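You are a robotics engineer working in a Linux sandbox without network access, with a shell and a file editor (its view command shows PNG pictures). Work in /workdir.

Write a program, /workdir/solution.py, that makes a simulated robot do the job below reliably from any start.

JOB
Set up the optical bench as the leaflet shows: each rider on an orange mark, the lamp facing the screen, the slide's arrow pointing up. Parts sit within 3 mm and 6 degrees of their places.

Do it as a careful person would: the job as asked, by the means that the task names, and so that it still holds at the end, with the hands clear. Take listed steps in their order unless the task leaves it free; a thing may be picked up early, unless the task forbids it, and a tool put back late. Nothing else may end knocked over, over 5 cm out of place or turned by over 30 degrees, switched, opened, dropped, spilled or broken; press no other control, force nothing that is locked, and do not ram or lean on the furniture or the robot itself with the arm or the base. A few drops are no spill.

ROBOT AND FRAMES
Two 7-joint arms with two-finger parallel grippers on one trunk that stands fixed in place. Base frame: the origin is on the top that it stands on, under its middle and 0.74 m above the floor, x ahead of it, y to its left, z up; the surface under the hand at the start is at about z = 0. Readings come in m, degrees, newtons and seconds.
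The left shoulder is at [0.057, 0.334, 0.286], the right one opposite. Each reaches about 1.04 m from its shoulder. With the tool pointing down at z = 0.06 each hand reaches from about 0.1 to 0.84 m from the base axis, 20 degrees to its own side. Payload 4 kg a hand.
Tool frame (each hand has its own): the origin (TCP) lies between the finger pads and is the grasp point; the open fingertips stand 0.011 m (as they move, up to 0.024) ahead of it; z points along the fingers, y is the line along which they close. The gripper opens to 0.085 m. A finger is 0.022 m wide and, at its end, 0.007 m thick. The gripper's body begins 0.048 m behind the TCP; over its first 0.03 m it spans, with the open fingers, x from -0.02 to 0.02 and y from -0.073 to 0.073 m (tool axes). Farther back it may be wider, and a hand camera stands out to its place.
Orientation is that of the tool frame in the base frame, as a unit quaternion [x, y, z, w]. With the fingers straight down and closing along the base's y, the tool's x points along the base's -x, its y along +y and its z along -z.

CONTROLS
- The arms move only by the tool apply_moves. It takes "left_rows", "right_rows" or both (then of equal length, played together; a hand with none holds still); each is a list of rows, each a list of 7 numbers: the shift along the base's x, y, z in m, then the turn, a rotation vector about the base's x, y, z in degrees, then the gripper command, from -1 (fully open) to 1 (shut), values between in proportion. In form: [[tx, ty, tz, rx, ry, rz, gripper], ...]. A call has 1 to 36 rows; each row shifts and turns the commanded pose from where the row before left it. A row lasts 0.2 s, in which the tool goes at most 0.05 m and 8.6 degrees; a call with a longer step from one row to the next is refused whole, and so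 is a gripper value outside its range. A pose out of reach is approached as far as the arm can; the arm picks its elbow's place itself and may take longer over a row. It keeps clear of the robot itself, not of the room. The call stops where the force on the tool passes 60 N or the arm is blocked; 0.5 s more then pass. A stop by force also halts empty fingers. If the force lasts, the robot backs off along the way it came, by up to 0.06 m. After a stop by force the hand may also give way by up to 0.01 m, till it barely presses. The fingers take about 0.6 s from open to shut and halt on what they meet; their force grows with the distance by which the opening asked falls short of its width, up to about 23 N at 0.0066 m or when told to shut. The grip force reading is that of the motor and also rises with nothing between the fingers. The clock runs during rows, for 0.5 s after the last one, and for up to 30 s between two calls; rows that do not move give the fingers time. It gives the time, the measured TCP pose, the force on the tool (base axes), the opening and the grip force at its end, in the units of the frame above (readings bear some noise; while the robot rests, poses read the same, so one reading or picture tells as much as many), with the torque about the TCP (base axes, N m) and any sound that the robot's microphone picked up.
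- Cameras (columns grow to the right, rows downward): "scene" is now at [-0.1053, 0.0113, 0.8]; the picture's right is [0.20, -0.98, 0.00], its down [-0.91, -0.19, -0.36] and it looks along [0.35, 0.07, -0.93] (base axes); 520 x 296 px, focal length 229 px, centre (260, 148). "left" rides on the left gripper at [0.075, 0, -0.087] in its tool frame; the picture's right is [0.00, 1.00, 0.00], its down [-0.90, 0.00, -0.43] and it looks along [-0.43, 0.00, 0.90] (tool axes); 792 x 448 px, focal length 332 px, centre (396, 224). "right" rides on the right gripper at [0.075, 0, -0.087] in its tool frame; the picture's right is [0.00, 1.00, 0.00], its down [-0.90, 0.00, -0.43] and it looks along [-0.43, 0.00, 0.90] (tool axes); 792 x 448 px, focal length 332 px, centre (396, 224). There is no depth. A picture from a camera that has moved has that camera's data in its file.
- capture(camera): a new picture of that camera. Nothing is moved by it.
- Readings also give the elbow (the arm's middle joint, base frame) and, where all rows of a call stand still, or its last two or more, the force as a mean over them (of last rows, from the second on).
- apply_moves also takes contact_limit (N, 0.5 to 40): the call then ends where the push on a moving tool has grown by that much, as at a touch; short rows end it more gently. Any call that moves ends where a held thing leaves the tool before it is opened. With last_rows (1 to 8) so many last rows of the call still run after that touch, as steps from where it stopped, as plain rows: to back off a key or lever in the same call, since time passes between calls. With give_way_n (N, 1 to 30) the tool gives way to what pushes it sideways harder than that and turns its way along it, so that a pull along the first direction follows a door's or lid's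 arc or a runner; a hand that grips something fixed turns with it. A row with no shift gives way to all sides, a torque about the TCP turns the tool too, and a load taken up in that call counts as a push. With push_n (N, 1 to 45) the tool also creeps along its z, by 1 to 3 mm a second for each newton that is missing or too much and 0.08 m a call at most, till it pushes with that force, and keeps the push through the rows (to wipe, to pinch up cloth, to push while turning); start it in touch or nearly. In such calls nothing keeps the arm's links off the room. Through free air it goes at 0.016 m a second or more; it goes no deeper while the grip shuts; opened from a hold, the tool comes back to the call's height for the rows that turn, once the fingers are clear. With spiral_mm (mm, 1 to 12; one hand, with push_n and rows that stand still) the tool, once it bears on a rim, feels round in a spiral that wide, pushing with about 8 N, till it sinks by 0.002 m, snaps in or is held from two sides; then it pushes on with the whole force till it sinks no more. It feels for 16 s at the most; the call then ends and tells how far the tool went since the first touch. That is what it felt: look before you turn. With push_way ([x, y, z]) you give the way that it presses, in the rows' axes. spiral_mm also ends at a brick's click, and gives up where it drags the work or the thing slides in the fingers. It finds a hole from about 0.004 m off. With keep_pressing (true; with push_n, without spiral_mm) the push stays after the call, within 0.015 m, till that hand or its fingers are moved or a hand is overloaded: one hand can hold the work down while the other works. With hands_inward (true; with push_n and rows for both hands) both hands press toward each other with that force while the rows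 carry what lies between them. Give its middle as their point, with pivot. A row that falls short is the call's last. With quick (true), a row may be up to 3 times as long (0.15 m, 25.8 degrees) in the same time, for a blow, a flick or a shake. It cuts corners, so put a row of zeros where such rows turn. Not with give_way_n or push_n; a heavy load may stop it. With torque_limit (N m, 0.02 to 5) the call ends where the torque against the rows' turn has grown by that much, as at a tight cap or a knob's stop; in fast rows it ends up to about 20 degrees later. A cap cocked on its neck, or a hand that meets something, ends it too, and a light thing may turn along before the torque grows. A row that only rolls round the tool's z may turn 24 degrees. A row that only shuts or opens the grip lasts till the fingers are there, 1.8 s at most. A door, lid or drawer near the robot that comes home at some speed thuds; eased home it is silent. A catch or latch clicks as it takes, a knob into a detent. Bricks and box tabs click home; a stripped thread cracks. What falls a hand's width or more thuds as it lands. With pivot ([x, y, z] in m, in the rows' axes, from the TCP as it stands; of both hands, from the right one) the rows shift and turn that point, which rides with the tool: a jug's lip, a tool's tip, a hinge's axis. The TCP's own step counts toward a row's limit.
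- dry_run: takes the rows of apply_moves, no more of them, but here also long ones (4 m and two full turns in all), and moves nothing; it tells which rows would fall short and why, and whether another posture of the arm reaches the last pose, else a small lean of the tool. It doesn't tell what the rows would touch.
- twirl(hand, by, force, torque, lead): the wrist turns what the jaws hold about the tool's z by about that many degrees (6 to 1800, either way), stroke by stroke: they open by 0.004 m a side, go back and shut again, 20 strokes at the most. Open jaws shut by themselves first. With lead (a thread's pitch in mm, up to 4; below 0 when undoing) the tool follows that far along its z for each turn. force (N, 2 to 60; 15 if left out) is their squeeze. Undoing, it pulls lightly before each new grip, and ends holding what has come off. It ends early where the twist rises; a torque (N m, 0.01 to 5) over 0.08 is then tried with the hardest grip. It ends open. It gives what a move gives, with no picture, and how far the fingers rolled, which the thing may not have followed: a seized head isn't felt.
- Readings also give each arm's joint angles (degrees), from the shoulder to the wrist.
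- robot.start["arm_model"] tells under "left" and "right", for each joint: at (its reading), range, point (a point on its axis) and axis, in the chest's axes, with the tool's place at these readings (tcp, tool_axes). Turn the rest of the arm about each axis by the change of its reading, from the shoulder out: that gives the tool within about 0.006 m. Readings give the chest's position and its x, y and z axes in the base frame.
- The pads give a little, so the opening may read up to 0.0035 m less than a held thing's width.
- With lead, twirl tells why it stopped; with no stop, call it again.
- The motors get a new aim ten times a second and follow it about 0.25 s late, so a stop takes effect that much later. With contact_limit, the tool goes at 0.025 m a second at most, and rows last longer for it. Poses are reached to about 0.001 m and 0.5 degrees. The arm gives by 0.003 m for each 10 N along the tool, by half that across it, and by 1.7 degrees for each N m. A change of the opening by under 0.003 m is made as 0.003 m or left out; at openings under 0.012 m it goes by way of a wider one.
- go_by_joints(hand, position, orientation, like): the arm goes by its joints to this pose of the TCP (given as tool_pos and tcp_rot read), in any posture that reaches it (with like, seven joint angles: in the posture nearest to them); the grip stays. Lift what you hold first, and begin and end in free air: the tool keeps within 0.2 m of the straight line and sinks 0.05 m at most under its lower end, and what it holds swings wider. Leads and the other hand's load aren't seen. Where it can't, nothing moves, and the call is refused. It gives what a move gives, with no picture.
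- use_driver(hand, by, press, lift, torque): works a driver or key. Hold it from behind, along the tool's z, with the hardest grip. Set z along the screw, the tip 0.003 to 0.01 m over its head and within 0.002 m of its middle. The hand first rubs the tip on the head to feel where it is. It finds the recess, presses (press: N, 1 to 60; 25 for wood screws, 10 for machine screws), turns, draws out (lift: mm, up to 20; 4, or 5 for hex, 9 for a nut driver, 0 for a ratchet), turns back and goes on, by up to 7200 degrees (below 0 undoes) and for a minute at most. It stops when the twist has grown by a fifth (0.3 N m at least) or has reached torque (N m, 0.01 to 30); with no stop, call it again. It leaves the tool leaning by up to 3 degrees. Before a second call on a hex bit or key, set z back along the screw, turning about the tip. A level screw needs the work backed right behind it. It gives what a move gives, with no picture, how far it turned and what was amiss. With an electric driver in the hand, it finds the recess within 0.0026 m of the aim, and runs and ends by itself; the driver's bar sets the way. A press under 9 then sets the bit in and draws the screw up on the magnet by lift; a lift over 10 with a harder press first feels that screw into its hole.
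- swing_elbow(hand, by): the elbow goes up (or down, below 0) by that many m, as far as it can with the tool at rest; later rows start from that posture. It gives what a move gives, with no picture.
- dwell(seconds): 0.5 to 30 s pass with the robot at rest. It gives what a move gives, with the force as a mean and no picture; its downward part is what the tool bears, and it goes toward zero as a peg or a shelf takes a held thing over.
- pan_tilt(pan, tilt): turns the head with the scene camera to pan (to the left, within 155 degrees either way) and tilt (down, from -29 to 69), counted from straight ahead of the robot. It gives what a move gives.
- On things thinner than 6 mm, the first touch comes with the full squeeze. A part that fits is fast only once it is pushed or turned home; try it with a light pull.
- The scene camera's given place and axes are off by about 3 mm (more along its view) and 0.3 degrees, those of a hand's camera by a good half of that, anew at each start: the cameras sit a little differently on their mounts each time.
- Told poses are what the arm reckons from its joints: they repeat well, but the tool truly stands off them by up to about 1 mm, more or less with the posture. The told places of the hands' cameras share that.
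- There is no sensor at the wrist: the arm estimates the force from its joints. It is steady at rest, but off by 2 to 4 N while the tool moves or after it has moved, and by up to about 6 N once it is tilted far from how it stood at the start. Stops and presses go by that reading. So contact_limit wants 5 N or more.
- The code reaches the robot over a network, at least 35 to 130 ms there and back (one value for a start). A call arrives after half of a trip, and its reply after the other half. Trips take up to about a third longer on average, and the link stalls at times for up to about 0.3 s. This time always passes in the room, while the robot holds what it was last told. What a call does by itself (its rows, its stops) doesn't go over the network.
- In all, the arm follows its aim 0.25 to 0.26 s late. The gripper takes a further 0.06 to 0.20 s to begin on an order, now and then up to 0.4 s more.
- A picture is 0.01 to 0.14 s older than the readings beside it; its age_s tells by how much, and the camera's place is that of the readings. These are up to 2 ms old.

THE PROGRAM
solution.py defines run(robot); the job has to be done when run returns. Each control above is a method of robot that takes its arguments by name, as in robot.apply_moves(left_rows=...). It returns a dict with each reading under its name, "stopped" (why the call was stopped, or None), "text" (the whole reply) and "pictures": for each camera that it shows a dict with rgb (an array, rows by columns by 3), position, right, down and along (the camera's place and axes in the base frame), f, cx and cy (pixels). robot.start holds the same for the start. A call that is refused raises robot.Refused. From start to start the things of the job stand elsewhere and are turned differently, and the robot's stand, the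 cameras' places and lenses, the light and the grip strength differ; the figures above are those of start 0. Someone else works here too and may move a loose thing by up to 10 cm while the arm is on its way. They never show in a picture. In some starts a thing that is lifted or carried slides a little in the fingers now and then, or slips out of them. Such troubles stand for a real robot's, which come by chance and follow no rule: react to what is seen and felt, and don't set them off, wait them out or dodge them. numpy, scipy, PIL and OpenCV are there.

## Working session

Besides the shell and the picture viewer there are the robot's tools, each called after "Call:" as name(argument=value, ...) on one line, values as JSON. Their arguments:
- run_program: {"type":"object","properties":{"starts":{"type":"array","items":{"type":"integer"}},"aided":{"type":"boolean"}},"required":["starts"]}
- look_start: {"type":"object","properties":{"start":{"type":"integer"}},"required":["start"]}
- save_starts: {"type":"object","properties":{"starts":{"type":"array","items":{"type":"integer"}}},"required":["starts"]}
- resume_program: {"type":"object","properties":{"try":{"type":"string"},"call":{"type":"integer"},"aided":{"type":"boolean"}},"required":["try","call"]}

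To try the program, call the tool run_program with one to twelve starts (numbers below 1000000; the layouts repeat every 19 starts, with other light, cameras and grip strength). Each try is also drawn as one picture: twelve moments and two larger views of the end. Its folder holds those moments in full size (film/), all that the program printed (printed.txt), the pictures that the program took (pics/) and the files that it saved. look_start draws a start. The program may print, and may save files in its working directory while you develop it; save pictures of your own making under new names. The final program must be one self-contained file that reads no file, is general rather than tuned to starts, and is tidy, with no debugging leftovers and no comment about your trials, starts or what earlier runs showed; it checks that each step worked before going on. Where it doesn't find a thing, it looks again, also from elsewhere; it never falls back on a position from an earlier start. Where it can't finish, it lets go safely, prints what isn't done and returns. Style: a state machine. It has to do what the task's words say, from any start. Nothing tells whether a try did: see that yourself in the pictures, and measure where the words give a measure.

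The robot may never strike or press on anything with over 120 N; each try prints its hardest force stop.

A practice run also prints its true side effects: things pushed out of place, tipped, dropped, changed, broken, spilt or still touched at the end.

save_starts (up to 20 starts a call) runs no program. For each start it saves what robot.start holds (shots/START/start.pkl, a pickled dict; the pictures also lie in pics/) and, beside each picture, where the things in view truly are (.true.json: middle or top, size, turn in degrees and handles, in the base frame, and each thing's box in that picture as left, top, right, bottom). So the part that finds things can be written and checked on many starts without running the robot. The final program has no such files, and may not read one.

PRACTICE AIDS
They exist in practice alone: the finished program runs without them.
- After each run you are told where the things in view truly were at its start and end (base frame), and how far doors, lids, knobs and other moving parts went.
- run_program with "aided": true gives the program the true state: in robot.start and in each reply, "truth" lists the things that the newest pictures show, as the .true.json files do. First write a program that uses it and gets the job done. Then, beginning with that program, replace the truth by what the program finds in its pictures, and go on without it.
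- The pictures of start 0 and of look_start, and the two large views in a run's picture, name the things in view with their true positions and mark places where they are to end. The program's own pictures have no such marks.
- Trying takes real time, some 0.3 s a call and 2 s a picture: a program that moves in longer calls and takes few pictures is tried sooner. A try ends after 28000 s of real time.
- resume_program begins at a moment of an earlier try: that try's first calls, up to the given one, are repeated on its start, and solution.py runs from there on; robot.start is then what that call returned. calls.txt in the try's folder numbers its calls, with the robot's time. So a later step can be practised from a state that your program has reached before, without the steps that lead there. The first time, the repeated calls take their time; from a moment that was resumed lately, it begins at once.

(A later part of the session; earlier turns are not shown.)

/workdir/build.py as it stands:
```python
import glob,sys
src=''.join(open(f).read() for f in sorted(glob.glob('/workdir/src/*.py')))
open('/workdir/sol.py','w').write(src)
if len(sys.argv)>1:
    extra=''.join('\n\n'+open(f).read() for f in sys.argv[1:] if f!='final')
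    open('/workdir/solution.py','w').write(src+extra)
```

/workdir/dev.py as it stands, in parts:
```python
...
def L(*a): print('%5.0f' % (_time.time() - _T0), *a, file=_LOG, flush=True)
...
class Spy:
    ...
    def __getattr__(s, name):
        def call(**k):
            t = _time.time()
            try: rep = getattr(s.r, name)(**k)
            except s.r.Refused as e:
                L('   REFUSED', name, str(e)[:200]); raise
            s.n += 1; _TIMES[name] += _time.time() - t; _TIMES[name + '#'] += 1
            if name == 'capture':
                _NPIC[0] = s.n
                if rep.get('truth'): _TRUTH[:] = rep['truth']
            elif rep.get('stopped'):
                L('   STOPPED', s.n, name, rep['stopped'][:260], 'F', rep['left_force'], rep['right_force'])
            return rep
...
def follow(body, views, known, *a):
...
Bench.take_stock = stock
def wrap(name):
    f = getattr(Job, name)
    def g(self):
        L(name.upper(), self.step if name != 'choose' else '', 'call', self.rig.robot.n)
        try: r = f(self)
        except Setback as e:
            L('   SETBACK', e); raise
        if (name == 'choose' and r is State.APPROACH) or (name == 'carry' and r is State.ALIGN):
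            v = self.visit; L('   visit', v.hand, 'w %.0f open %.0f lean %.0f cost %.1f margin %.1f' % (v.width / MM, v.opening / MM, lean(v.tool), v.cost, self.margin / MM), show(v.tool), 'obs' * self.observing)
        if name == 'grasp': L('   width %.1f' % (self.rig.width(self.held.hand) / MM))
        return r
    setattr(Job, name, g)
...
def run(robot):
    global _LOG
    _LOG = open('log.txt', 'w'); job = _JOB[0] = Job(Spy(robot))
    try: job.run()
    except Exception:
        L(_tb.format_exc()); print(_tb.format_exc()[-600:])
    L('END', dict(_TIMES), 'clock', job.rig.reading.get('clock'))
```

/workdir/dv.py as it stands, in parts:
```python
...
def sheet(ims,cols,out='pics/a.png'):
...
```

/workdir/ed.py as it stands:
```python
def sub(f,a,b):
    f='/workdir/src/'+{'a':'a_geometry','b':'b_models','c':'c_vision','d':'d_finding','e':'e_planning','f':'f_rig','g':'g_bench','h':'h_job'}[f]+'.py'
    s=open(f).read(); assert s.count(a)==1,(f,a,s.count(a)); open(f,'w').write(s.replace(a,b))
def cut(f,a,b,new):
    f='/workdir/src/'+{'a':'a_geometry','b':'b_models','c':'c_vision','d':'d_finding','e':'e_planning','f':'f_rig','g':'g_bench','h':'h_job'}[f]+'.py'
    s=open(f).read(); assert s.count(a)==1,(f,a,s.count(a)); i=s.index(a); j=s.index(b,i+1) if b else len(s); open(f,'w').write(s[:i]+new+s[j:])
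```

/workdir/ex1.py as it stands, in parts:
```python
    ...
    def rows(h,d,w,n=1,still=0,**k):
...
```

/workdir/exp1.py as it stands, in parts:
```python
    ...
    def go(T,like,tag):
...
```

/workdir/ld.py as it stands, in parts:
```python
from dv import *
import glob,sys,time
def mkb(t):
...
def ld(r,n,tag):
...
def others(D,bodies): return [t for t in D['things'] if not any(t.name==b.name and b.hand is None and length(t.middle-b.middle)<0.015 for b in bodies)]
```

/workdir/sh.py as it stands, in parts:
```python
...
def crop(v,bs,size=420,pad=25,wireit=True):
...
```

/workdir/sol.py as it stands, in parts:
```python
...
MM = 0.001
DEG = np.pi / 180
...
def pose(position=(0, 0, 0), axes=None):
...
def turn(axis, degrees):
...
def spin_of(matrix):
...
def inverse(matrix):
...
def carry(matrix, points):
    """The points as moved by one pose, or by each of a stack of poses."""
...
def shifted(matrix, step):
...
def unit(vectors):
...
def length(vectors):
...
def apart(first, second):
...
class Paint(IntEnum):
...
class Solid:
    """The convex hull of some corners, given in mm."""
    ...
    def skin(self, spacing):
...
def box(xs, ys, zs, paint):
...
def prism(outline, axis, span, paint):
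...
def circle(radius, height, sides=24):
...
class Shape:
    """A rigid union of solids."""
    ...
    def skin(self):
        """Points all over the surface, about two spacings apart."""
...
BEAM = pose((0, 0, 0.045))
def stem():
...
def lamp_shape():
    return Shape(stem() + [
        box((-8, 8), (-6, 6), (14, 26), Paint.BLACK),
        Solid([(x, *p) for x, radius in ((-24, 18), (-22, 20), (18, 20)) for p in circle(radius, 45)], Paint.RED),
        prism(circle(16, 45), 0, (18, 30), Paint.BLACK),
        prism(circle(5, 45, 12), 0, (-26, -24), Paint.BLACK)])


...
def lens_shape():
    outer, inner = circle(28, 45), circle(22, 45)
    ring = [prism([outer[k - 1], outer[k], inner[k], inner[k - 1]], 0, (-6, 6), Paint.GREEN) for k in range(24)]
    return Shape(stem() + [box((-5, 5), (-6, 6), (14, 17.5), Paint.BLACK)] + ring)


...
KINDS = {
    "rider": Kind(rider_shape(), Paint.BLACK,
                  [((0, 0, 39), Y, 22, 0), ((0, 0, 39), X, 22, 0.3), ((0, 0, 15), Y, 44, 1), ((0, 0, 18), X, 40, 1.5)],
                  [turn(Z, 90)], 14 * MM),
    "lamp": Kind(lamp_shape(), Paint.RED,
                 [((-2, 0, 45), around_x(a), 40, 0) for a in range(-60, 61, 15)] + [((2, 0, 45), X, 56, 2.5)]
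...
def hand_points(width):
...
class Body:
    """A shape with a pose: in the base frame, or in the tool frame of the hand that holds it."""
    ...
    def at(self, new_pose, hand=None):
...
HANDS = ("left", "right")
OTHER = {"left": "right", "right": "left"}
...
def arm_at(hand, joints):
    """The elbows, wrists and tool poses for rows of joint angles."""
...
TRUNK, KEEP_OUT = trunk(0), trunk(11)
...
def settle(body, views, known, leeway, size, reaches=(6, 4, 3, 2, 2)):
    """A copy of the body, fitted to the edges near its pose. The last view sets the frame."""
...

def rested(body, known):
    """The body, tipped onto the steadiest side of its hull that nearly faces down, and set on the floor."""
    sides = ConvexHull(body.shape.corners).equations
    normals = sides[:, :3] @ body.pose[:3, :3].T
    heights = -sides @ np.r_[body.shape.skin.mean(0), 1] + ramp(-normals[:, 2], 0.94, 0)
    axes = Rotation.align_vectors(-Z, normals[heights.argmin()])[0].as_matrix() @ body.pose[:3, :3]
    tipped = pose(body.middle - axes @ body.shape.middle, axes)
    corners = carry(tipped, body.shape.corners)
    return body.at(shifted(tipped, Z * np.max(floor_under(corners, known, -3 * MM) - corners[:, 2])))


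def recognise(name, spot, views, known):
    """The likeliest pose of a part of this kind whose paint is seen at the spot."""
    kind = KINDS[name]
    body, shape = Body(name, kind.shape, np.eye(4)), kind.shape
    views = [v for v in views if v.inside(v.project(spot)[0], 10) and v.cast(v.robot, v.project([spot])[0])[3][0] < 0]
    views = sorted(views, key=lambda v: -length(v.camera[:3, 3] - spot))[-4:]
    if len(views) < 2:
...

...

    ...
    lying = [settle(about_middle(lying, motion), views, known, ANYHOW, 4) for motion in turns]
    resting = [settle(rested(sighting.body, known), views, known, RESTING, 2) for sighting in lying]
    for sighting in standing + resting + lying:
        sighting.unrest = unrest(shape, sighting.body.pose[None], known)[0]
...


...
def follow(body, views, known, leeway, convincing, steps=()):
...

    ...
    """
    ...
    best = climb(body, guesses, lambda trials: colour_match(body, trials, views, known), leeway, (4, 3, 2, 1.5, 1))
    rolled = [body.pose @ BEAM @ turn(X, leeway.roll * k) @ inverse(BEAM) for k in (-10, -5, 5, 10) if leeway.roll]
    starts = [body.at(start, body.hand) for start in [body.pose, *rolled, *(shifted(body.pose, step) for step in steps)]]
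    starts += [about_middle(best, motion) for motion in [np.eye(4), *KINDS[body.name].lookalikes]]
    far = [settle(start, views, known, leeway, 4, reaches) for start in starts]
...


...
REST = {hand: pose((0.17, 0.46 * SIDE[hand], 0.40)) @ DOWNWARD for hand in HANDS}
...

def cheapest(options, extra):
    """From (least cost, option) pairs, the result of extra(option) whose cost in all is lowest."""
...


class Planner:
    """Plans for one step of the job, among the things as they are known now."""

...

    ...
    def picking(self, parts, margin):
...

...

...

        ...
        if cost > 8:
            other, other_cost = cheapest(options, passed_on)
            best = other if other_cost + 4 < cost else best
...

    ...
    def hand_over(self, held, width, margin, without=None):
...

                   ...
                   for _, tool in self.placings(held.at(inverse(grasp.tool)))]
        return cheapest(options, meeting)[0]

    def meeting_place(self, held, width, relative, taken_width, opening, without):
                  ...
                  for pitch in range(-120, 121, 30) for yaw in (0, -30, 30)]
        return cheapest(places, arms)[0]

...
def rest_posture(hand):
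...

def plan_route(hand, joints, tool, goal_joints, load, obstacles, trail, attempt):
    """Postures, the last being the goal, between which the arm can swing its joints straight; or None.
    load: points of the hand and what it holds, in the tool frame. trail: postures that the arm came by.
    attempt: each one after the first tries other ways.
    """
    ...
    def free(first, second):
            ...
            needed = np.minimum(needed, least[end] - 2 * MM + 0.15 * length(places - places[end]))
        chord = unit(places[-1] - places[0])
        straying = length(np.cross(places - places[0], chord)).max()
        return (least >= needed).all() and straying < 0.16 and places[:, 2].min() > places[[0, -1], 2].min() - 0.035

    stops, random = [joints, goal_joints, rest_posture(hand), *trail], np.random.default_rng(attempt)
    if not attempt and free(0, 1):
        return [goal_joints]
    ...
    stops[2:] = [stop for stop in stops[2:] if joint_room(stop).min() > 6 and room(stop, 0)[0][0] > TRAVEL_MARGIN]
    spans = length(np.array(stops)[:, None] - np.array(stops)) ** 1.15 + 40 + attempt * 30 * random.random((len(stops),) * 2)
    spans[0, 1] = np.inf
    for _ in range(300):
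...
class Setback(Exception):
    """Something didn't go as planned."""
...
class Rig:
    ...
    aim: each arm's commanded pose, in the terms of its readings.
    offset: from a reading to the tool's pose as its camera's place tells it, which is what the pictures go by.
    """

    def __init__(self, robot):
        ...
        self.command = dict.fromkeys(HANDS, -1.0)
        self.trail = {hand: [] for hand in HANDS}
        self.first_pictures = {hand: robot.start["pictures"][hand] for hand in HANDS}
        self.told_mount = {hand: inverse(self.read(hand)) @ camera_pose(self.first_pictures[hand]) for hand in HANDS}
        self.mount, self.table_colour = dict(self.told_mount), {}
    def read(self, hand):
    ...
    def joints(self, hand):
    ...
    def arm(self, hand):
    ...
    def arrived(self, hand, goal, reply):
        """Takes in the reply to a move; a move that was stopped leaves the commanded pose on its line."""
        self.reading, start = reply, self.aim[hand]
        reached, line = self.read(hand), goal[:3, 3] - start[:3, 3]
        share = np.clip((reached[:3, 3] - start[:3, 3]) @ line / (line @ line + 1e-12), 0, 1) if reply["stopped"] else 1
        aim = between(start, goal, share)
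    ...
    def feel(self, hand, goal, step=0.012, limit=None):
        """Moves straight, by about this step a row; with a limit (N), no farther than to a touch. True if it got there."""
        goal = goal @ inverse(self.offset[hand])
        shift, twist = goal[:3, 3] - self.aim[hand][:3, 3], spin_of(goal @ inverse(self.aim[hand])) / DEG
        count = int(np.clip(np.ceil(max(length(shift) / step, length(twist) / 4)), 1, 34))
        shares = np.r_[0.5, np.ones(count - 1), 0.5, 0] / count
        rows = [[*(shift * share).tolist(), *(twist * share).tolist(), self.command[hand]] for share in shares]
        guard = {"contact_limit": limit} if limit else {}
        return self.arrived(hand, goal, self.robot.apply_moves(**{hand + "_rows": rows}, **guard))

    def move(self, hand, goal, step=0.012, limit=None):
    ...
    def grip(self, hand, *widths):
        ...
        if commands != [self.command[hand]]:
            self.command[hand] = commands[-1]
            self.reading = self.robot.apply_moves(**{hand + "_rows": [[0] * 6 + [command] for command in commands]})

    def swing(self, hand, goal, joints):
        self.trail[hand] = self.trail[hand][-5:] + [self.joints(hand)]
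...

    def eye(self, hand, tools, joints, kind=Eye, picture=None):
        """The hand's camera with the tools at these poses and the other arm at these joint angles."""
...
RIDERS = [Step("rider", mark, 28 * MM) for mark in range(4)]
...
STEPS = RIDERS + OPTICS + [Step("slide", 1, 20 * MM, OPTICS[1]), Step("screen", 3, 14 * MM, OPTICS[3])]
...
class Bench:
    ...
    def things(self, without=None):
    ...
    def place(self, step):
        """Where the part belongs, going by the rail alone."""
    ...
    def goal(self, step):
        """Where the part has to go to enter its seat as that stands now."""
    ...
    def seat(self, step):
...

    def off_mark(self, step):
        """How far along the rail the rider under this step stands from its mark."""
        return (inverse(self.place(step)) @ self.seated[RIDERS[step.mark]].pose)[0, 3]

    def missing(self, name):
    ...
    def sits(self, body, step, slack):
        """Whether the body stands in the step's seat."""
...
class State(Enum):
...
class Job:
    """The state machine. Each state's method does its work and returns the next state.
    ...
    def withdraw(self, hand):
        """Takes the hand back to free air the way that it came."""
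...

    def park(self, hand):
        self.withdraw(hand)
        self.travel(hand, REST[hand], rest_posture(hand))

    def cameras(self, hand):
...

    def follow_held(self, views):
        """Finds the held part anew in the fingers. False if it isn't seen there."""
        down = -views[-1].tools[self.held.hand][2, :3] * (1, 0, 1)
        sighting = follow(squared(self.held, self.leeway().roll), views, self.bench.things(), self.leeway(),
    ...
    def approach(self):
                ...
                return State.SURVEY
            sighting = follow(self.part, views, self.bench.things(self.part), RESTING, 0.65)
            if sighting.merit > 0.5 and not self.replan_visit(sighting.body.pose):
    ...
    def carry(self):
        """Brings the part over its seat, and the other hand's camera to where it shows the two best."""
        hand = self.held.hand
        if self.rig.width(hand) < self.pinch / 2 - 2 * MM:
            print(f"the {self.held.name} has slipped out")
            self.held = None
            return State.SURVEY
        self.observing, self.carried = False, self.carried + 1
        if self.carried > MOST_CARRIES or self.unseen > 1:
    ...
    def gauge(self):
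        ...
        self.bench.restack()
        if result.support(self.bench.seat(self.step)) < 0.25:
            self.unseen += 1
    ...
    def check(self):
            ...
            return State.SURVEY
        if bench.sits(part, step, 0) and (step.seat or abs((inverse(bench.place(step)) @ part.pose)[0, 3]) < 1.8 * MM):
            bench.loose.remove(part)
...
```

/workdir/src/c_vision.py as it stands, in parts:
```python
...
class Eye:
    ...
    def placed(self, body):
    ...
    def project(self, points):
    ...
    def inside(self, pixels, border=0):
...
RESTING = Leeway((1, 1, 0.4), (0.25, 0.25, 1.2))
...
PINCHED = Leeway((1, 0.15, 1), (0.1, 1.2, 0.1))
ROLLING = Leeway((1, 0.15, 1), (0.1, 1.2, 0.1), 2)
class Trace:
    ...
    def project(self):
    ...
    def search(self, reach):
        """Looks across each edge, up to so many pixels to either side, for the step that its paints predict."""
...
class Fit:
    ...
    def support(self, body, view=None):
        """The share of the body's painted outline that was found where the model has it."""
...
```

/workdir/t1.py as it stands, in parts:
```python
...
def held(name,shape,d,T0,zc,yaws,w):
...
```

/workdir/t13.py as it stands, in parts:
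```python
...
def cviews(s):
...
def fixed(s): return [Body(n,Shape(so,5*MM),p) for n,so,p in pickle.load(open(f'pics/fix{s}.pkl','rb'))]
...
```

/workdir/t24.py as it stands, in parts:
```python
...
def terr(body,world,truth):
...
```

```bash
cd /workdir && cp -r src src_014 && python - <<'E'
from ed import *
sub('b','for x, radius in ((-24, 18), (-22, 20), (18, 20)) for p','for x, radius in ((-26, 18), (-23, 20), (18.2, 20)) for p')
sub('b','prism(circle(16, 45), 0, (18, 30), Paint.BLACK),','prism(circle(16, 45), 0, (18.2, 30), Paint.BLACK),')
sub('b','prism(circle(5, 45, 12), 0, (-26, -24), Paint.BLACK)])','prism(circle(5, 45, 12), 0, (-27.5, -26), Paint.BLACK)])')
sub('b','''    return Shape(stem() + [box((-5, 5), (-6, 6), (14, 17.5), Paint.BLACK)] + ring)''','''    glass = prism(inner, 0, (-1.5, 1.5), Paint.METAL)
    return Shape(stem() + [box((-5, 5), (-6, 6), (14, 17.5), Paint.BLACK), glass] + ring)''')
cut('e','def cheapest(options, extra):','class Planner:','''def cheapest(options, extra, enough=20):
    """Tries (least cost, option) pairs until enough have worked out; extra(option) is a further cost and a result, or None.

    Returns the result whose cost in all is lowest, and that cost.
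    """
    best, lowest = None, np.inf
    for cost, option in sorted(options, key=lambda pair: pair[0]):
        if cost > lowest - 0.35 or not enough:
            break
        result = extra(option)
        enough -= result is not None
        if result is not None and cost + result[0] < lowest:
            best, lowest = result[1], cost + result[0]
    return best, lowest


''')
sub('e','cheapest(options, passed_on)','cheapest(options, passed_on, 2)')
sub('e','return cheapest(options, meeting)[0]','return cheapest(options, meeting, 4)[0]')
sub('e','return cheapest(places, arms)[0]','return cheapest(places, arms, 5)[0]')
sub('e','''        chord = unit(places[-1] - places[0])
        straying = length(np.cross(places - places[0], chord)).max()
        return (least >= needed).all() and straying < 0.16 and places[:, 2].min() > places[[0, -1], 2].min() - 0.035
''','''        return (least >= needed).all() and bow(places) < 0.25
''')
sub('e','''def plan_route(hand,''','''def bow(places):
    """How far a path strays from the straight one."""
    return length(places - np.linspace(places[0], places[-1], len(places))).max()


def plan_route(hand,''')
sub('e','    if not attempt and free(0, 1):','    if free(0, 1):')
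sub('e',' ** 1.15 + 40 + attempt * 30 * random.random((len(stops),) * 2)\n',' ** 1.15 + 40\n')
sub('e','    attempt: each one after the first tries other ways.','    attempt: each one tries other stops.')
cut('f','    def swing(self, hand, goal, joints):','    def eye(self','''    def swing(self, hand, goal, joints, halvings=4):
        """Turns the joints evenly to these angles, in halves where the robot might not keep to that path in one go."""
        path = np.linspace(self.joints(hand), joints, 9)
        tools = arm_at(hand, path)[2]
        heights = tools[:, 2, 3]
        if not halvings or (bow(tools[:, :3, 3]) < 0.14 and heights.min() > heights[[0, -1]].min() - 0.025):
            with contextlib.suppress(self.robot.Refused):
                reply = self.robot.go_by_joints(hand=hand, position=goal[:3, 3].tolist(), like=joints.tolist(),
                                                orientation=Rotation.from_matrix(goal[:3, :3]).as_quat().tolist())
                if not self.arrived(hand, goal, reply) and (reply["stopped"] or apart(self.read(hand), goal) > 0.02):
                    raise Setback(f"the {hand} arm stopped on its way: {reply['stopped']}")
                return
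        if not halvings:
            raise Setback(f"the {hand} arm finds no way there")
        self.swing(hand, tools[4], path[4], halvings - 1)
        self.swing(hand, goal, joints, halvings - 1)

    def travel(self, hand, goal, joints, obstacles, held=None):
        """Takes the hand through free air to the goal, in about this posture."""
        if apart(self.tool(hand), goal) < 5 * MM and np.abs(self.joints(hand) - joints).max() < 15:
            return
        load = hand_points(self.width(hand))[::2]
        if held is not None:
            load = np.vstack([load, carry(held.pose, held.shape.skin[::2])])
        obstacles = [*obstacles, *TRUNK, *self.arm(OTHER[hand])]
        routes = (plan_route(hand, self.joints(hand), self.tool(hand), joints, load, obstacles, self.trail[hand], attempt)
                  for attempt in range(5))
        route = next(filter(None, routes), None)
        if route is None:
            raise Setback(f"no free way for the {hand} arm")
        self.trail[hand] = [*self.trail[hand], self.joints(hand), *route[:-1]][-6:]
        for stop in route[:-1]:
            self.swing(hand, arm_at(hand, stop)[2][0], stop)
        self.swing(hand, goal, joints)

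''')
sub('f','''        self.trail = {hand: [] for hand in HANDS}
''','''        self.trail = {hand: [] for hand in HANDS}
        self.emptied = dict.fromkeys(HANDS, False)
''')
sub('f','''    offset: from a reading to the tool's pose as its camera's place tells it, which is what the pictures go by.
''','''    offset: from a reading to the tool's pose as its camera's place tells it, which is what the pictures go by.
    emptied: whether the robot has felt a thing leave the fingers since they were last worked.
''')
sub('f','''        self.reading, start = reply, self.aim[hand]
''','''        self.reading, start = reply, self.aim[hand]
        self.emptied[hand] |= "left the tool" in (reply["stopped"] or "")
''')
sub('f','''        guard = {"contact_limit": limit} if limit else {}
        return self.arrived(hand, goal, self.robot.apply_moves(**{hand + "_rows": rows}, **guard))
''','''        guard, emptied = {"contact_limit": limit} if limit else {}, self.emptied[hand]
        there = self.arrived(hand, aim, self.robot.apply_moves(**{hand + "_rows": rows}, **guard))
        return there if self.emptied[hand] == emptied else self.feel(hand, goal, step, limit)
''')
sub('f','''        goal = goal @ inverse(self.offset[hand])
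        shift, twist = goal[:3, 3] - self.aim[hand][:3, 3], spin_of(goal @ inverse(self.aim[hand])) / DEG
''','''        aim = goal @ inverse(self.offset[hand])
        shift, twist = aim[:3, 3] - self.aim[hand][:3, 3], spin_of(aim @ inverse(self.aim[hand])) / DEG
''')
sub('f','''            self.command[hand] = commands[-1]
''','''            self.command[hand], self.emptied[hand] = commands[-1], False
''')
sub('h','''    def park(self, hand):
        self.withdraw(hand)
        self.travel(hand, REST[hand], rest_posture(hand))
''','''    def park(self, hand, patient=True):
        """Takes the hand out of the way; if it can't get by, the other one goes first."""
        self.withdraw(hand)
        try:
            self.travel(hand, REST[hand], rest_posture(hand))
        except Setback:
            if not patient:
                raise
            self.park(OTHER[hand], False)
            self.park(hand, False)
''')
sub('h','''    def follow_held(self, views):
        """Finds the held part anew in the fingers. False if it isn't seen there."""
''','''    def slipped_out(self):
        width = self.rig.width(self.held.hand)
        return width < self.pinch / 2 - 2 * MM or (self.rig.emptied[self.held.hand] and width < 5 * MM)

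    def follow_held(self, views):
        """Finds the held part anew in the fingers. False if it isn't seen there."""
        if self.slipped_out():
            return False
''')
sub('h','''        hand = self.held.hand
        if self.rig.width(hand) < self.pinch / 2 - 2 * MM:
''','''        hand = self.held.hand
        if self.slipped_out():
''')
sub('h','if result.support(self.bench.seat(self.step)) < 0.25:','if max(result.support(self.bench.seat(self.step), view) for view in views) < 0.25:')
sub('h','''        hand = self.held.hand
        for _ in range(3):
            tool = self.rig.tool(hand)
            off = (self.bench.off_mark(self.step) if self.step.seat
                   else (inverse(self.bench.place(self.step)) @ tool @ self.held.pose)[0, 3])
''','''        hand = self.held.hand
        for _ in range(3):
            tool = self.rig.tool(hand)
            off = self.bench.off_mark(self.step, tool @ self.held.pose)
''')
sub('h','''        if bench.sits(part, step, 0) and (step.seat or abs((inverse(bench.place(step)) @ part.pose)[0, 3]) < 1.8 * MM):''',
'''        if bench.sits(part, step, 0) and abs(bench.off_mark(step, part.pose)) < (2.4 if step.seat else 1.8) * MM:''')
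sub('g','''    def off_mark(self, step):
        """How far along the rail the rider under this step stands from its mark."""
        return (inverse(self.place(step)) @ self.seated[RIDERS[step.mark]].pose)[0, 3]
''','''    def off_mark(self, step, part_pose):
        """How far along the rail the step's rider (the part itself, or the one under it) stands from its mark."""
        rider = self.seated[RIDERS[step.mark]].pose if step.seat else part_pose
        return (inverse(self.place(step)) @ rider)[0, 3]
''')
# dev wrapper: swings and snapshots
s=open('dev.py').read()
s=s.replace("""            if name == 'capture':
""","""            if name == 'go_by_joints':
                d = np.array(rep[k['hand'] + '_joint angles']) - k['like']
                if np.abs(d).max() > 20: L('   POSTURE', s.n, k['hand'], 'like', np.round(k['like']), 'off', np.round(d))
            if name == 'capture':
""")
s=s.replace("L('   REFUSED', name, str(e)[:200]); raise","L('   REFUSED', name, str(e)[:60], np.round(k.get('position', 0), 3), np.round(k.get('like', 0)), 'from', np.round(_JOB[0].rig.joints(k['hand'])) if 'hand' in k else ''); raise")
s=s.replace("""        try: r = f(self)
""","""        snap(self, name)
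        try: r = f(self)
""")
s=s.replace("def wrap(name):","""import io as _io, base64 as _b64, zlib as _zlib
_CLS = dict(Body=Body, Visit=Visit, Bench=Bench, Rig=Rig, Job=Job)
def enc(o, memo):
    if isinstance(o, Step): return ('#step', STEPS.index(o))
    if isinstance(o, Shape):
        k = [n for n in KINDS if KINDS[n].shape is o]
        return ('#kind', k[0]) if k else ('#shape', [(q.corners / MM, int(q.paint)) for q in o.solids], o.spacing)
    if type(o).__name__ in _CLS:
        if id(o) in memo: return ('#ref', id(o))
        memo.add(id(o)); d = {k: v for k, v in vars(o).items() if k not in ('robot', 'views')}
        if 'reading' in d:
            d['reading'] = {k: v for k, v in d['reading'].items() if k not in ('pictures', 'truth', 'arm_model')}
            d['first_pictures'] = {h: dict(f=p['f'], cx=p['cx'], cy=p['cy'], rgb=('#zeros', p['rgb'].shape)) for h, p in d['first_pictures'].items()}
        return ('#obj', type(o).__name__, id(o), enc(d, memo))
    if isinstance(o, dict): return ('#dict', isinstance(o, Counter), [(enc(k, memo), enc(v, memo)) for k, v in o.items()])
    if isinstance(o, list): return [enc(v, memo) for v in o]
    return o
def dec(o, memo):
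    if isinstance(o, list): return [dec(v, memo) for v in o]
    if not (isinstance(o, tuple) and o and isinstance(o[0], str) and o[0][0] == '#'): return o
    if o[0] == '#step': return STEPS[o[1]]
    if o[0] == '#kind': return KINDS[o[1]].shape
    if o[0] == '#shape': return Shape([Solid(c, Paint(q)) for c, q in o[1]], o[2])
    if o[0] == '#zeros': return np.zeros(o[1], np.uint8)
    if o[0] == '#ref': return memo[o[1]]
    if o[0] == '#dict': return (Counter if o[1] else dict)({dec(k, memo): dec(v, memo) for k, v in o[2]})
    memo[o[2]] = x = object.__new__(_CLS[o[1]]); vars(x).update(dec(o[3], memo)); return x
def snap(job, name): open('s%04d_%s.snap' % (job.rig.robot.n, name), 'wb').write(_zlib.compress(_pickle.dumps((name, job.rig.robot.n, enc(job, set())))))
def unsnap(data):
    name, n, o = _pickle.loads(_zlib.decompress(data)); job = dec(o, {}); job.views = []; return name, n, job
_RESUME = None
def wrap(name):""")
s=s.replace("""    _LOG = open('log.txt', 'w'); job = _JOB[0] = Job(Spy(robot))
""","""    _LOG = open('log.txt', 'w')
    if _RESUME:
        name, n, job = unsnap(_b64.b64decode(_RESUME)); job.rig.robot = Spy(robot); job.rig.robot.n = n; _JOB[0] = job
        def first():
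            del job.survey
            return State[name.upper()]
        job.survey = first
    else: job = _JOB[0] = Job(Spy(robot))
""")
open('dev.py','w').write(s)
s=open('build.py').read()
s=s.replace("open(f).read() for f in sys.argv[1:]","('_RESUME = %r\\n' % base64.b64encode(open(f,'rb').read()).decode() if f.endswith('.snap') else open(f).read()) for f in sys.argv[1:]").replace('import glob,sys','import glob,sys,base64')
open('build.py','w').write(s)
E
python build.py dev.py && python -c "import solution" && cat > t28.py <<'E'
from ld import *
from t24 import terr
import re,os
# re-run follow on all dumps of a kind; print merit stats and the bad ones
names=sys.argv[1].split(','); rows=[]
for R in sorted(glob.glob('runs/'+sys.argv[2])):
    for l in open(R+'/log.txt'):
        m=re.search(r'follow \[(.*?)\] (\w+) (\w+) sup ([\d.]+)',l)
        if not m or m[2] not in names: continue
        n=int(m[1].split(',')[-1]); D=ld(os.path.basename(R),n,'follow'); b=D['bodies'][0]; vs=D['views']; kn=others(D,[b])
        if b.hand:
            rolls=b.name in('lamp','lens') and abs(b.pose[1,0])<0.5
            lee=ROLLING if rolls else PINCHED; down=-vs[-1].tools[b.hand][2,:3]*(1,0,1); st=[down*6*MM,down*12*MM]; c=0.6 if len(vs)==1 else 0.9
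        else: lee,st,c=RESTING,[],0.65
        s=follow(b,vs,kn,lee,c,st); w=vs[-1].placed(s.body); T=[t for t in D['truth'] if t['name'].endswith(b.name)]
        e=min([length(carry(w,b.shape.middle)-t['centre']) for t in T],default=0)/MM
        rows.append((b.name,len(vs),bool(b.hand),s.support,s.merit,e))
        if e>3 or s.merit<0.7: print(R[5:],n,len(vs),b.name,b.hand,'was',m[4],'sup %.2f m %.2f sh %d'%(s.support,s.match,s.shown),np.round((s.body.middle-b.middle)/MM,1),terr(s.body,w,D['truth']),flush=True)
for nm in names:
    r=np.array([x[3:] for x in rows if x[0]==nm]); print(nm,len(r),'support pct',np.percentile(r[:,0],[5,25,50]).round(2),'merit',np.percentile(r[:,1],[5,25,50]).round(2))
E
(python t28.py lamp,lens '01[34]*' > o1.txt 2>&1 & python t28.py screen,slide,clip,frame '01[34]*' > o2.txt 2>&1; wait); cat o1.txt o2.txt
```

```text
013_start7 177 1 lamp None was 0.69 sup 0.91 m 0.57 sh 111 [-0.1  0.1 -0.3] [[ 0.4  3.1 -1. ] yaw 0.3 tilt 2.9/0]
013_start7 179 2 lamp None was 0.74 sup 0.95 m 0.59 sh 227 [-0.2 -0.1 -0.4] [[ 0.2  3.  -1.2] yaw 0.2 tilt 2.9/0]
013_start7 185 1 lamp right was 0.86 sup 0.94 m 0.57 sh 108 [ 0.5 -0.3 -0.3] [[ 1.1  3.3 -0.8] yaw 0.1 tilt 3.7/0]
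014_start1 266 1 lamp right was 0.31 sup 0.54 m 0.31 sh 105 [  0.4  -0.2 -10. ] [[-1.5  1.5 -1.6] yaw -0.5 tilt 76.7/77]
014_start1 271 2 lamp right was 0.28 sup 0.63 m 0.64 sh 203 [ 21.4  -2.3 -24.8] [[ 2.1 -2.6 -2.4] yaw 1.2 tilt 6.2/10]
014_start2 157 2 lamp left was 0.86 sup 0.95 m 0.69 sh 260 [-1.7  0.3  2.6] [[-1.9  0.6 -3. ] yaw 0.5 tilt 42.8/43]
014_start2 160 2 lamp left was 0.85 sup 0.95 m 0.68 sh 258 [-0.1  0.4 -0.6] [[-2.1  1.  -2.3] yaw 0.4 tilt 42.9/43]
014_start6 185 2 lamp right was 0.00 sup 0.00 m 0.00 sh 18 [-12.9  -6.3 -48. ] [[-176.6  215.4  160.9] yaw -39.2 tilt 13.7/64]
014_start6 367 2 lens left was 0.49 sup 0.65 m 0.01 sh 292 [ 0.2 -0.  -0.1] [[ 0.7 -0.7 -0.4] yaw 0.0 tilt 0.4/1]
lamp 58 support pct [0.7  0.88 0.91] merit [0.93 1.07 1.19]
lens 48 support pct [0.72 0.8  0.85] merit [0.79 0.9  1.01]
013_start0 280 1 slide left was 0.65 sup 0.65 m 0.08 sh 52 [-0.3  0.   0.5] [[ 0.8 -0.5 -1.2] yaw 0.1 tilt 0.9/1]
013_start0 295 2 slide left was 0.67 sup 0.67 m 0.00 sh 55 [ 0.2  0.  -0.8] [[ 0.2 -1.3 -0.5] yaw 0.3 tilt 0.3/0]
013_start0 319 2 screen left was 0.84 sup 0.84 m -0.34 sh 175 [ 0.1  0.1 -1.4] [[ 0.9 -1.7  0.6] yaw 0.2 tilt 0.3/0]
013_start7 326 2 slide left was 0.60 sup 0.60 m 0.00 sh 63 [-0.1  0.  -0.6] [[-0.2 -0.8 -0.3] yaw 0.3 tilt 0.1/0]
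014_start1 490 2 screen left was 0.92 sup 0.92 m -0.51 sh 201 [-1.2  0.2  4.3] [[ 0.7 -0.1  1.3] yaw 0.3 tilt 1.0/1]
014_start1 494 2 screen left was 0.94 sup 0.94 m -0.50 sh 199 [-0.6  0.   0.2] [[ 0.4  0.4 -0.8] yaw 0.3 tilt 0.2/0]
014_start2 326 2 screen left was 0.49 sup 0.49 m -0.26 sh 167 [-0.6  0.   0. ] [[-163.  -452.6  120. ] yaw 90.0 tilt 0.7/0]
014_start2 332 2 screen left was 0.54 sup 0.54 m -0.06 sh 246 [-4.8 -0.8 -1.2] [[-167.2 -451.7  121.2] yaw -89.6 tilt 1.6/0]
014_start2 336 2 screen left was 0.48 sup 0.48 m -0.20 sh 224 [-1.2 -0.1  0.6] [[-163.5 -453.9   87.4] yaw 89.8 tilt 0.2/0]
014_start2 341 2 screen left was 0.57 sup 0.57 m -0.38 sh 184 [-1.8 -0.1 22.9] [[-165.  -453.6   97.6] yaw 89.9 tilt 0.1/0]
014_start2 368 1 screen None was 0.99 sup 0.99 m 0.11 sh 147 [0.7 0.8 0.1] [[ 1.6  2.6 -1.4] yaw 0.7 tilt 0.8/0]
014_start2 370 2 screen None was 0.99 sup 0.99 m -0.03 sh 294 [0.2 0.5 0.1] [[ 1.7  3.1 -1.3] yaw 0.8 tilt 0.7/0]
014_start2 376 1 screen left was 0.97 sup 0.97 m -0.00 sh 92 [1.  0.1 0.1] [[ 1.3  2.1 -2.2] yaw -0.3 tilt 0.3/0]
screen 42 support pct [0.54 0.93 0.97] merit [0.39 0.83 0.95]
slide 36 support pct [0.66 0.88 0.92] merit [0.68 0.93 0.98]
clip 36 support pct [0.71 0.78 0.89] merit [0.83 0.94 1.04]
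frame 41 support pct [0.83 0.87 0.9 ] merit [1.04 1.09 1.15]
```

```bash
cd /workdir && python build.py dev.py && cat all.sh && sh all.sh t13.py 2>&1 | cut -c1-170 | tail -30
```

```text
export OMP_NUM_THREADS=1 OPENBLAS_NUM_THREADS=1; (python $1 0 1 2 3 4 5 6 7 8 9 > /tmp/o1 2>&1 &  python $1 10 11 12 13 14 15 16 17 18 > /tmp/o2 2>&1; wait); cat /tmp/o1 /tmp/o2
0 13s 
1 11s 
2 12s 
3 11s lamp e[ 1. -0.  1.] tilt 77/73 dyaw -1 s0.90 m0.91
4 12s 
5 12s lens e[ 0. -1.  1.] tilt 69/64 dyaw 0 s0.84 m0.37
6 14s 
7 15s 
8 13s 
9 12s lamp e[-0. -0.  1.] tilt 77/74 dyaw -0 s0.86 m0.75; screen e[ 0. -0.  0.] tilt 3/0 dyaw -1 s0.97 m0.47
10 13s 
11 14s screen e[-0.  0.  5.] tilt 3/0 dyaw -1 s0.79 m1.00
12 12s 
13 11s 
14 12s 
15 12s 
16 12s 
17 14s 
18 12s lens e[-1.  5. -0.] tilt 93/93 dyaw 17 s0.77 m0.53
```

```bash
cd /workdir && cat t17.py | head -50; (timeout 500 python t17.py 1 6 > o1.txt 2>&1 & timeout 500 python t17.py 18 > o2.txt 2>&1; wait); cut -c1-200 o1.txt o2.txt
```

```text
from t13 import *
import sys
def world(s):
    known=fixed(s); f=f'pics/walls{s}.pkl'
    try: W=pickle.load(open(f,'rb'))
    except Exception:
        vs,truth=sviews(s); W=[(b.name,b.shape.solids,b.pose) for b in find_walls(vs,known)]; pickle.dump(W,open(f,'wb'))
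    known+=[Body(n,Shape(so),p) for n,so,p in W]
    for b in known:
        if b.name in('rail','board'): b.pose=upright((*b.pose[:2,3],0),np.degrees(np.arctan2(b.pose[1,0],b.pose[0,0])))
    parts=[Body(n,KINDS[n].shape,p) for n,p in pickle.load(open(f'pics/parts{s}.pkl','rb'))]
    for b in parts:
        if b.name=='rider': b.pose[2,3]=0.022
    return known,parts
STEPS=[('rider',k,28) for k in range(4)]+[(n,k,78) for k,n in enumerate(('lamp','frame','lens','clip'))]+[('slide',1,98),('screen',3,92)]
if __name__=='__main__':
 for s in map(int,sys.argv[1:]):
    known,parts=world(s); rail=known[1]; t0=time.time(); out=[]
    J={h:rest_posture(h) for h in HANDS}; seated=[]
    for n,k,z in STEPS:
        goal=rail.pose@pose(((-0.17,-0.095,0.02,0.17)[k],0,z*MM)); cand=[p for p in parts if p.name==n]
        if not cand: continue
        pl=Planner(known+parts+seated,goal,J,[]); t=time.time(); r=pl.picking(cand,3*MM)
        if r is None: out.append(f'{n}:NONE'); p=cand[0]
        else:
            p,v=r; held=p.at(inverse(v.tool)@p.pose,v.hand); se=pl.placing(held,v.width,3*MM,v.joints[-1],p)
            ob=pl.obstacles(v.hand); load=hand_points(v.opening)[::3]
            r1=plan_route(v.hand,J[v.hand],REST[v.hand],v.joints[0],load,ob,[],0)
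            r2=se and plan_route(v.hand,v.joints[-1],v.raised,se[2].joints[-1],np.vstack([load,carry(held.pose,p.shape.skin[::3])]),pl.obstacles(v.hand,p),[],0)
            out.append('%s:%s w%.0f %.0f>%s r%s%s'%(n[:3],v.hand[0],v.width/MM,lean(v.tool),'%.0f'%lean(se[2].tool) if se else 'HO',r1 and len(r1),r2 and len(r2))+(' T%.0f'%(time.time()-t) if time.time()-t>5 else ''))
        parts.remove(p); seated.append(p.at(goal))
    print(s,'%.0fs'%(time.time()-t0),'%.2f %.2f'%(known[-2].shape.low[0],known[-1].shape.low[0]),' | '.join(out),flush=True)
1 20s 0.75 0.70 rid:l w22 15>15 r12 | rid:r w22 15>15 r22 | rid:r w22 15>15 r22 | rid:r w22 30>30 r22 | lam:l w40 15>76 r12 | fra:r w60 0>0 r11 | len:r w56 23>HO r1None T8 | cli:l w16 0>0 r21 | sli:l 
6 10s 0.70 0.69 rid:r w22 15>15 r22 | rid:l w22 15>15 r12 | rid:r w22 14>15 r21 | rid:l w22 30>30 r12 | lam:r w40 15>15 r11 | fra:l w60 15>15 r22 | len:r w56 3>HO r1None | cli:l w16 0>0 r21 | sli:l w3
18 17s 0.70 0.74 rid:r w22 0>0 r22 | rid:r w22 15>15 r21 | rid:r w22 15>15 r21 | rid:l w22 30>30 r12 | lam:r w40 1>0 r11 | fra:l w16 30>60 r22 | len:r w56 48>47 r22 | cli:r w16 14>15 r11 | sli:l w3 0>
```

```bash
cd /workdir && sed -n 1,40p t13.py; grep "lens" runs/014_start18/log.txt | head -8 | cut -c1-200
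```

```text
from t10 import *
import sys
def cviews(s):
    vs,truth=sviews(s)
    for h in HANDS:
        own=[v for v in vs if v.hand==h]; M=camera_mount(own,h,MOUNT)
        for v in own: v.camera=v.camera@inverse(MOUNT)@M
    return vs,truth
def fixed(s): return [Body(n,Shape(so,5*MM),p) for n,so,p in pickle.load(open(f'pics/fix{s}.pkl','rb'))]
if __name__=='__main__':
 for s in map(int,sys.argv[1:]):
    vs,truth=cviews(s); known=fixed(s); t0=time.time(); out=[]; parts=[]
    for name,n in (('lamp',1),('frame',1),('lens',1),('clip',1),('screen',1),('rider',4),('slide',1)):
        F=find_parts(name,n,vs,known); known+=[f.body for f in F]; parts+=[f.body for f in F]
        if len(F)<n: out.append(f'{name} MISSING')
        for f in F:
            b=f.body; t=min([t for t in truth if t['name'].endswith(name)],key=lambda t:length(b.middle[:2]-t['centre'][:2]))
            e=(b.middle-t['centre'])/MM; tilt=np.degrees(np.arccos(b.pose[2,2])); dy=(np.degrees(np.arctan2(b.pose[1,0],b.pose[0,0]))-t['yaw']+(90 if name in('slide','screen') else 0)+90)%180-90
            if length(e)>4.5 or (abs(tilt-t['tilt'])>2.5 and tilt<175) or (abs(dy)>3 and t['tilt']<30) or f.merit<0.85: out.append('%s e%s tilt %.0f/%d dyaw %.0f s%.2f m%.2f'%(name,e.round(),tilt,t['tilt'],dy,f.support,f.match))
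    print(s,'%.0fs'%(time.time()-t0),'; '.join(out))
    pickle.dump([(b.name,b.pose) for b in parts],open(f'pics/parts{s}.pkl','wb'))
  109      loose lens p=[ 306.4 -465.     9.4] r=[-178.5   86.9   21.4]
  305      loose lens p=[ 306.8 -465.5    9.4] r=[ 179.4  -87.  -160.2]
  580      loose lens p=[ 308.8 -472.8    9.3] r=[ 177.2  -86.9 -166.9]
 1967 APPROACH lens at mark 3 call 272
 1986    follow [279] lens None sup 0.75 match 0.62 shown 177 moved [ 0.4  0.4 -0.2] 0.1 [lens err [ 1.2 -0.7 -0.2] yaw 3.6 tilt 93.2/93]
 1990    follow [279, 281] lens None sup 0.75 match 0.66 shown 334 moved [ 0.2 -0.  -0. ] 0.1 [lens err [ 1.4 -0.7 -0.2] yaw 4.2 tilt 93.2/93]
 1990 GRASP lens at mark 3 call 281
 2002    follow [287] lens right sup 0.72 match 0.39 shown 154 moved [-0.3  0.2 -0.3] 0.6 [lens err [ 0.5 -0.3 -0.6] yaw 12.8 tilt 93.3/93]
```

```bash
cd /workdir && cat > t29.py <<'E'
from t13 import *
from sh import crop
s=int(sys.argv[1]); name=sys.argv[2]; vs,truth=cviews(s); known=fixed(s)
b=[Body(n,KINDS[n].shape,p) for n,p in pickle.load(open(f'pics/parts{s}.pkl','rb')) if n==name][0]
ims=[]
for k,v in enumerate(vs):
    v.n=k
    if v.inside(v.project(b.middle)[0],10): ims.append(crop(v,[b],330))
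sheet(ims,5)
E
python t29.py 18 lens
```

```text
(no output)
```

View /workdir/pics/a.png

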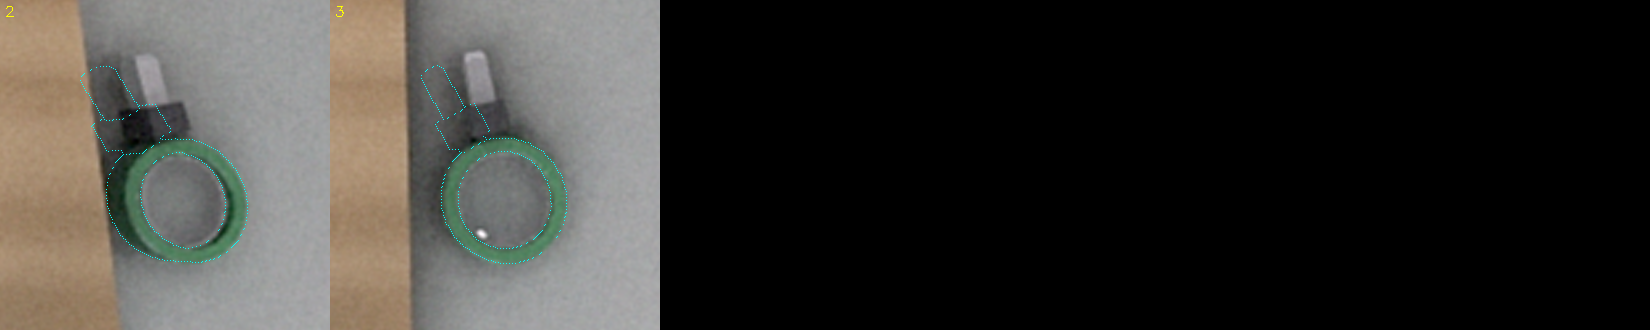

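```bash
cd /workdir && python - <<'E'
from ed import *
sub('d','''def rested(body, known):''','''def rolled(body):
    """Copies of a round part, turned either way about its round, which fits the edges at any such turn."""
    return [body.at(body.pose @ BEAM @ turn(X, angle) @ inverse(BEAM), body.hand)
            for angle in (-20, -10, 10, 20) if KINDS[body.name].girth]


def rested(body, known):''')
sub('d','''    resting = [settle(rested(sighting.body, known), views, known, RESTING, 2) for sighting in lying]
''','''    resting = [settle(rested(start, known), views, known, RESTING, 2) for s in lying for start in [s.body, *rolled(s.body)]]
''')
cut('d','    rolled = [body.pose @ BEAM','    starts += [about_middle','''    starts = [body, *(body.at(shifted(body.pose, step), body.hand) for step in steps)]
    starts += rolled(near.body) if leeway is not PINCHED else []
''')
sub('h','self.bench.things(self.part), RESTING, 0.65)','self.bench.things(self.part), RESTING, 0.85)')
E
python build.py dev.py; sed -i 's/RESTING,\[\],0.65/RESTING,[],0.85/' t28.py; sh all.sh t13.py 2>&1 | cut -c1-170 | grep "s ."; (python t28.py lamp,lens '01[34]*' > o1.txt 2>&1 & python t28.py rider,slide,clip,frame '01[34]*' > o2.txt 2>&1; wait); cat o1.txt o2.txt
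```

```text
3 13s lamp e[ 1. -0.  1.] tilt 77/73 dyaw -1 s0.90 m0.91
5 16s lens e[-1. -1.  0.] tilt 60/64 dyaw -0 s0.86 m0.37
9 13s lamp e[-0. -0.  1.] tilt 77/74 dyaw -0 s0.86 m0.75; screen e[ 0. -0.  0.] tilt 3/0 dyaw -1 s0.97 m0.47
11 15s screen e[-0.  0.  5.] tilt 3/0 dyaw -1 s0.79 m1.00
013_start7 177 1 lamp None was 0.69 sup 0.91 m 0.57 sh 111 [-0.1  0.1 -0.3] [[ 0.4  3.1 -1. ] yaw 0.3 tilt 2.9/0]
013_start7 179 2 lamp None was 0.74 sup 0.95 m 0.59 sh 227 [-0.2 -0.1 -0.4] [[ 0.2  3.  -1.2] yaw 0.2 tilt 2.9/0]
013_start7 185 1 lamp right was 0.86 sup 0.94 m 0.57 sh 108 [ 0.5 -0.3 -0.3] [[ 1.1  3.3 -0.8] yaw 0.1 tilt 3.7/0]
014_start1 266 1 lamp right was 0.31 sup 0.54 m 0.31 sh 105 [  0.4  -0.2 -10. ] [[-1.5  1.5 -1.6] yaw -0.5 tilt 76.7/77]
014_start1 271 2 lamp right was 0.28 sup 0.63 m 0.64 sh 203 [ 21.4  -2.3 -24.8] [[ 2.1 -2.6 -2.4] yaw 1.2 tilt 6.2/10]
014_start2 157 2 lamp left was 0.86 sup 0.95 m 0.69 sh 260 [-1.7  0.3  2.6] [[-1.9  0.6 -3. ] yaw 0.5 tilt 42.8/43]
014_start2 160 2 lamp left was 0.85 sup 0.95 m 0.68 sh 258 [-0.1  0.4 -0.6] [[-2.1  1.  -2.3] yaw 0.4 tilt 42.9/43]
014_start6 185 2 lamp right was 0.00 sup 0.00 m 0.00 sh 18 [-12.9  -6.3 -48. ] [[-176.6  215.4  160.9] yaw -39.2 tilt 13.7/64]
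014_start6 367 2 lens left was 0.49 sup 0.65 m 0.01 sh 292 [ 0.2 -0.  -0.1] [[ 0.7 -0.7 -0.4] yaw 0.0 tilt 0.4/1]
lamp 58 support pct [0.7  0.88 0.91] merit [0.93 1.07 1.19]
lens 48 support pct [0.72 0.81 0.85] merit [0.79 0.9  1.01]
013_start0 280 1 slide left was 0.65 sup 0.65 m 0.08 sh 52 [-0.3  0.   0.5] [[ 0.8 -0.5 -1.2] yaw 0.1 tilt 0.9/1]
013_start0 295 2 slide left was 0.67 sup 0.67 m 0.00 sh 55 [ 0.2  0.  -0.8] [[ 0.2 -1.3 -0.5] yaw 0.3 tilt 0.3/0]
013_start7 326 2 slide left was 0.60 sup 0.60 m 0.00 sh 63 [-0.1  0.  -0.6] [[-0.2 -0.8 -0.3] yaw 0.3 tilt 0.1/0]
014_start18 100 1 rider None was 0.80 sup 0.90 m 0.86 sh 88 [-0.1 -1.3 -3.2] [[ 0.1 -1.6 -3.7] yaw -0.7 tilt 0.7/0]
rider 151 support pct [0.77 0.87 0.92] merit [0.98 1.07 1.13]
slide 36 support pct [0.66 0.89 0.92] merit [0.68 0.93 0.99]
clip 36 support pct [0.71 0.78 0.89] merit [0.83 0.94 1.04]
frame 41 support pct [0.83 0.87 0.9 ] merit [1.04 1.09 1.15]
```

```bash
cd /workdir && python - <<'E'
from ed import *
sub('h','''            sighting = follow(self.part, views, self.bench.things(self.part), RESTING, 0.85)
''','''            convincing = 0.85 if KINDS[self.part.name].girth else 0.65
            sighting = follow(self.part, views, self.bench.things(self.part), RESTING, convincing)
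''')
E
python build.py dev.py; python -c "import solution"
```

```text
(no output)
```

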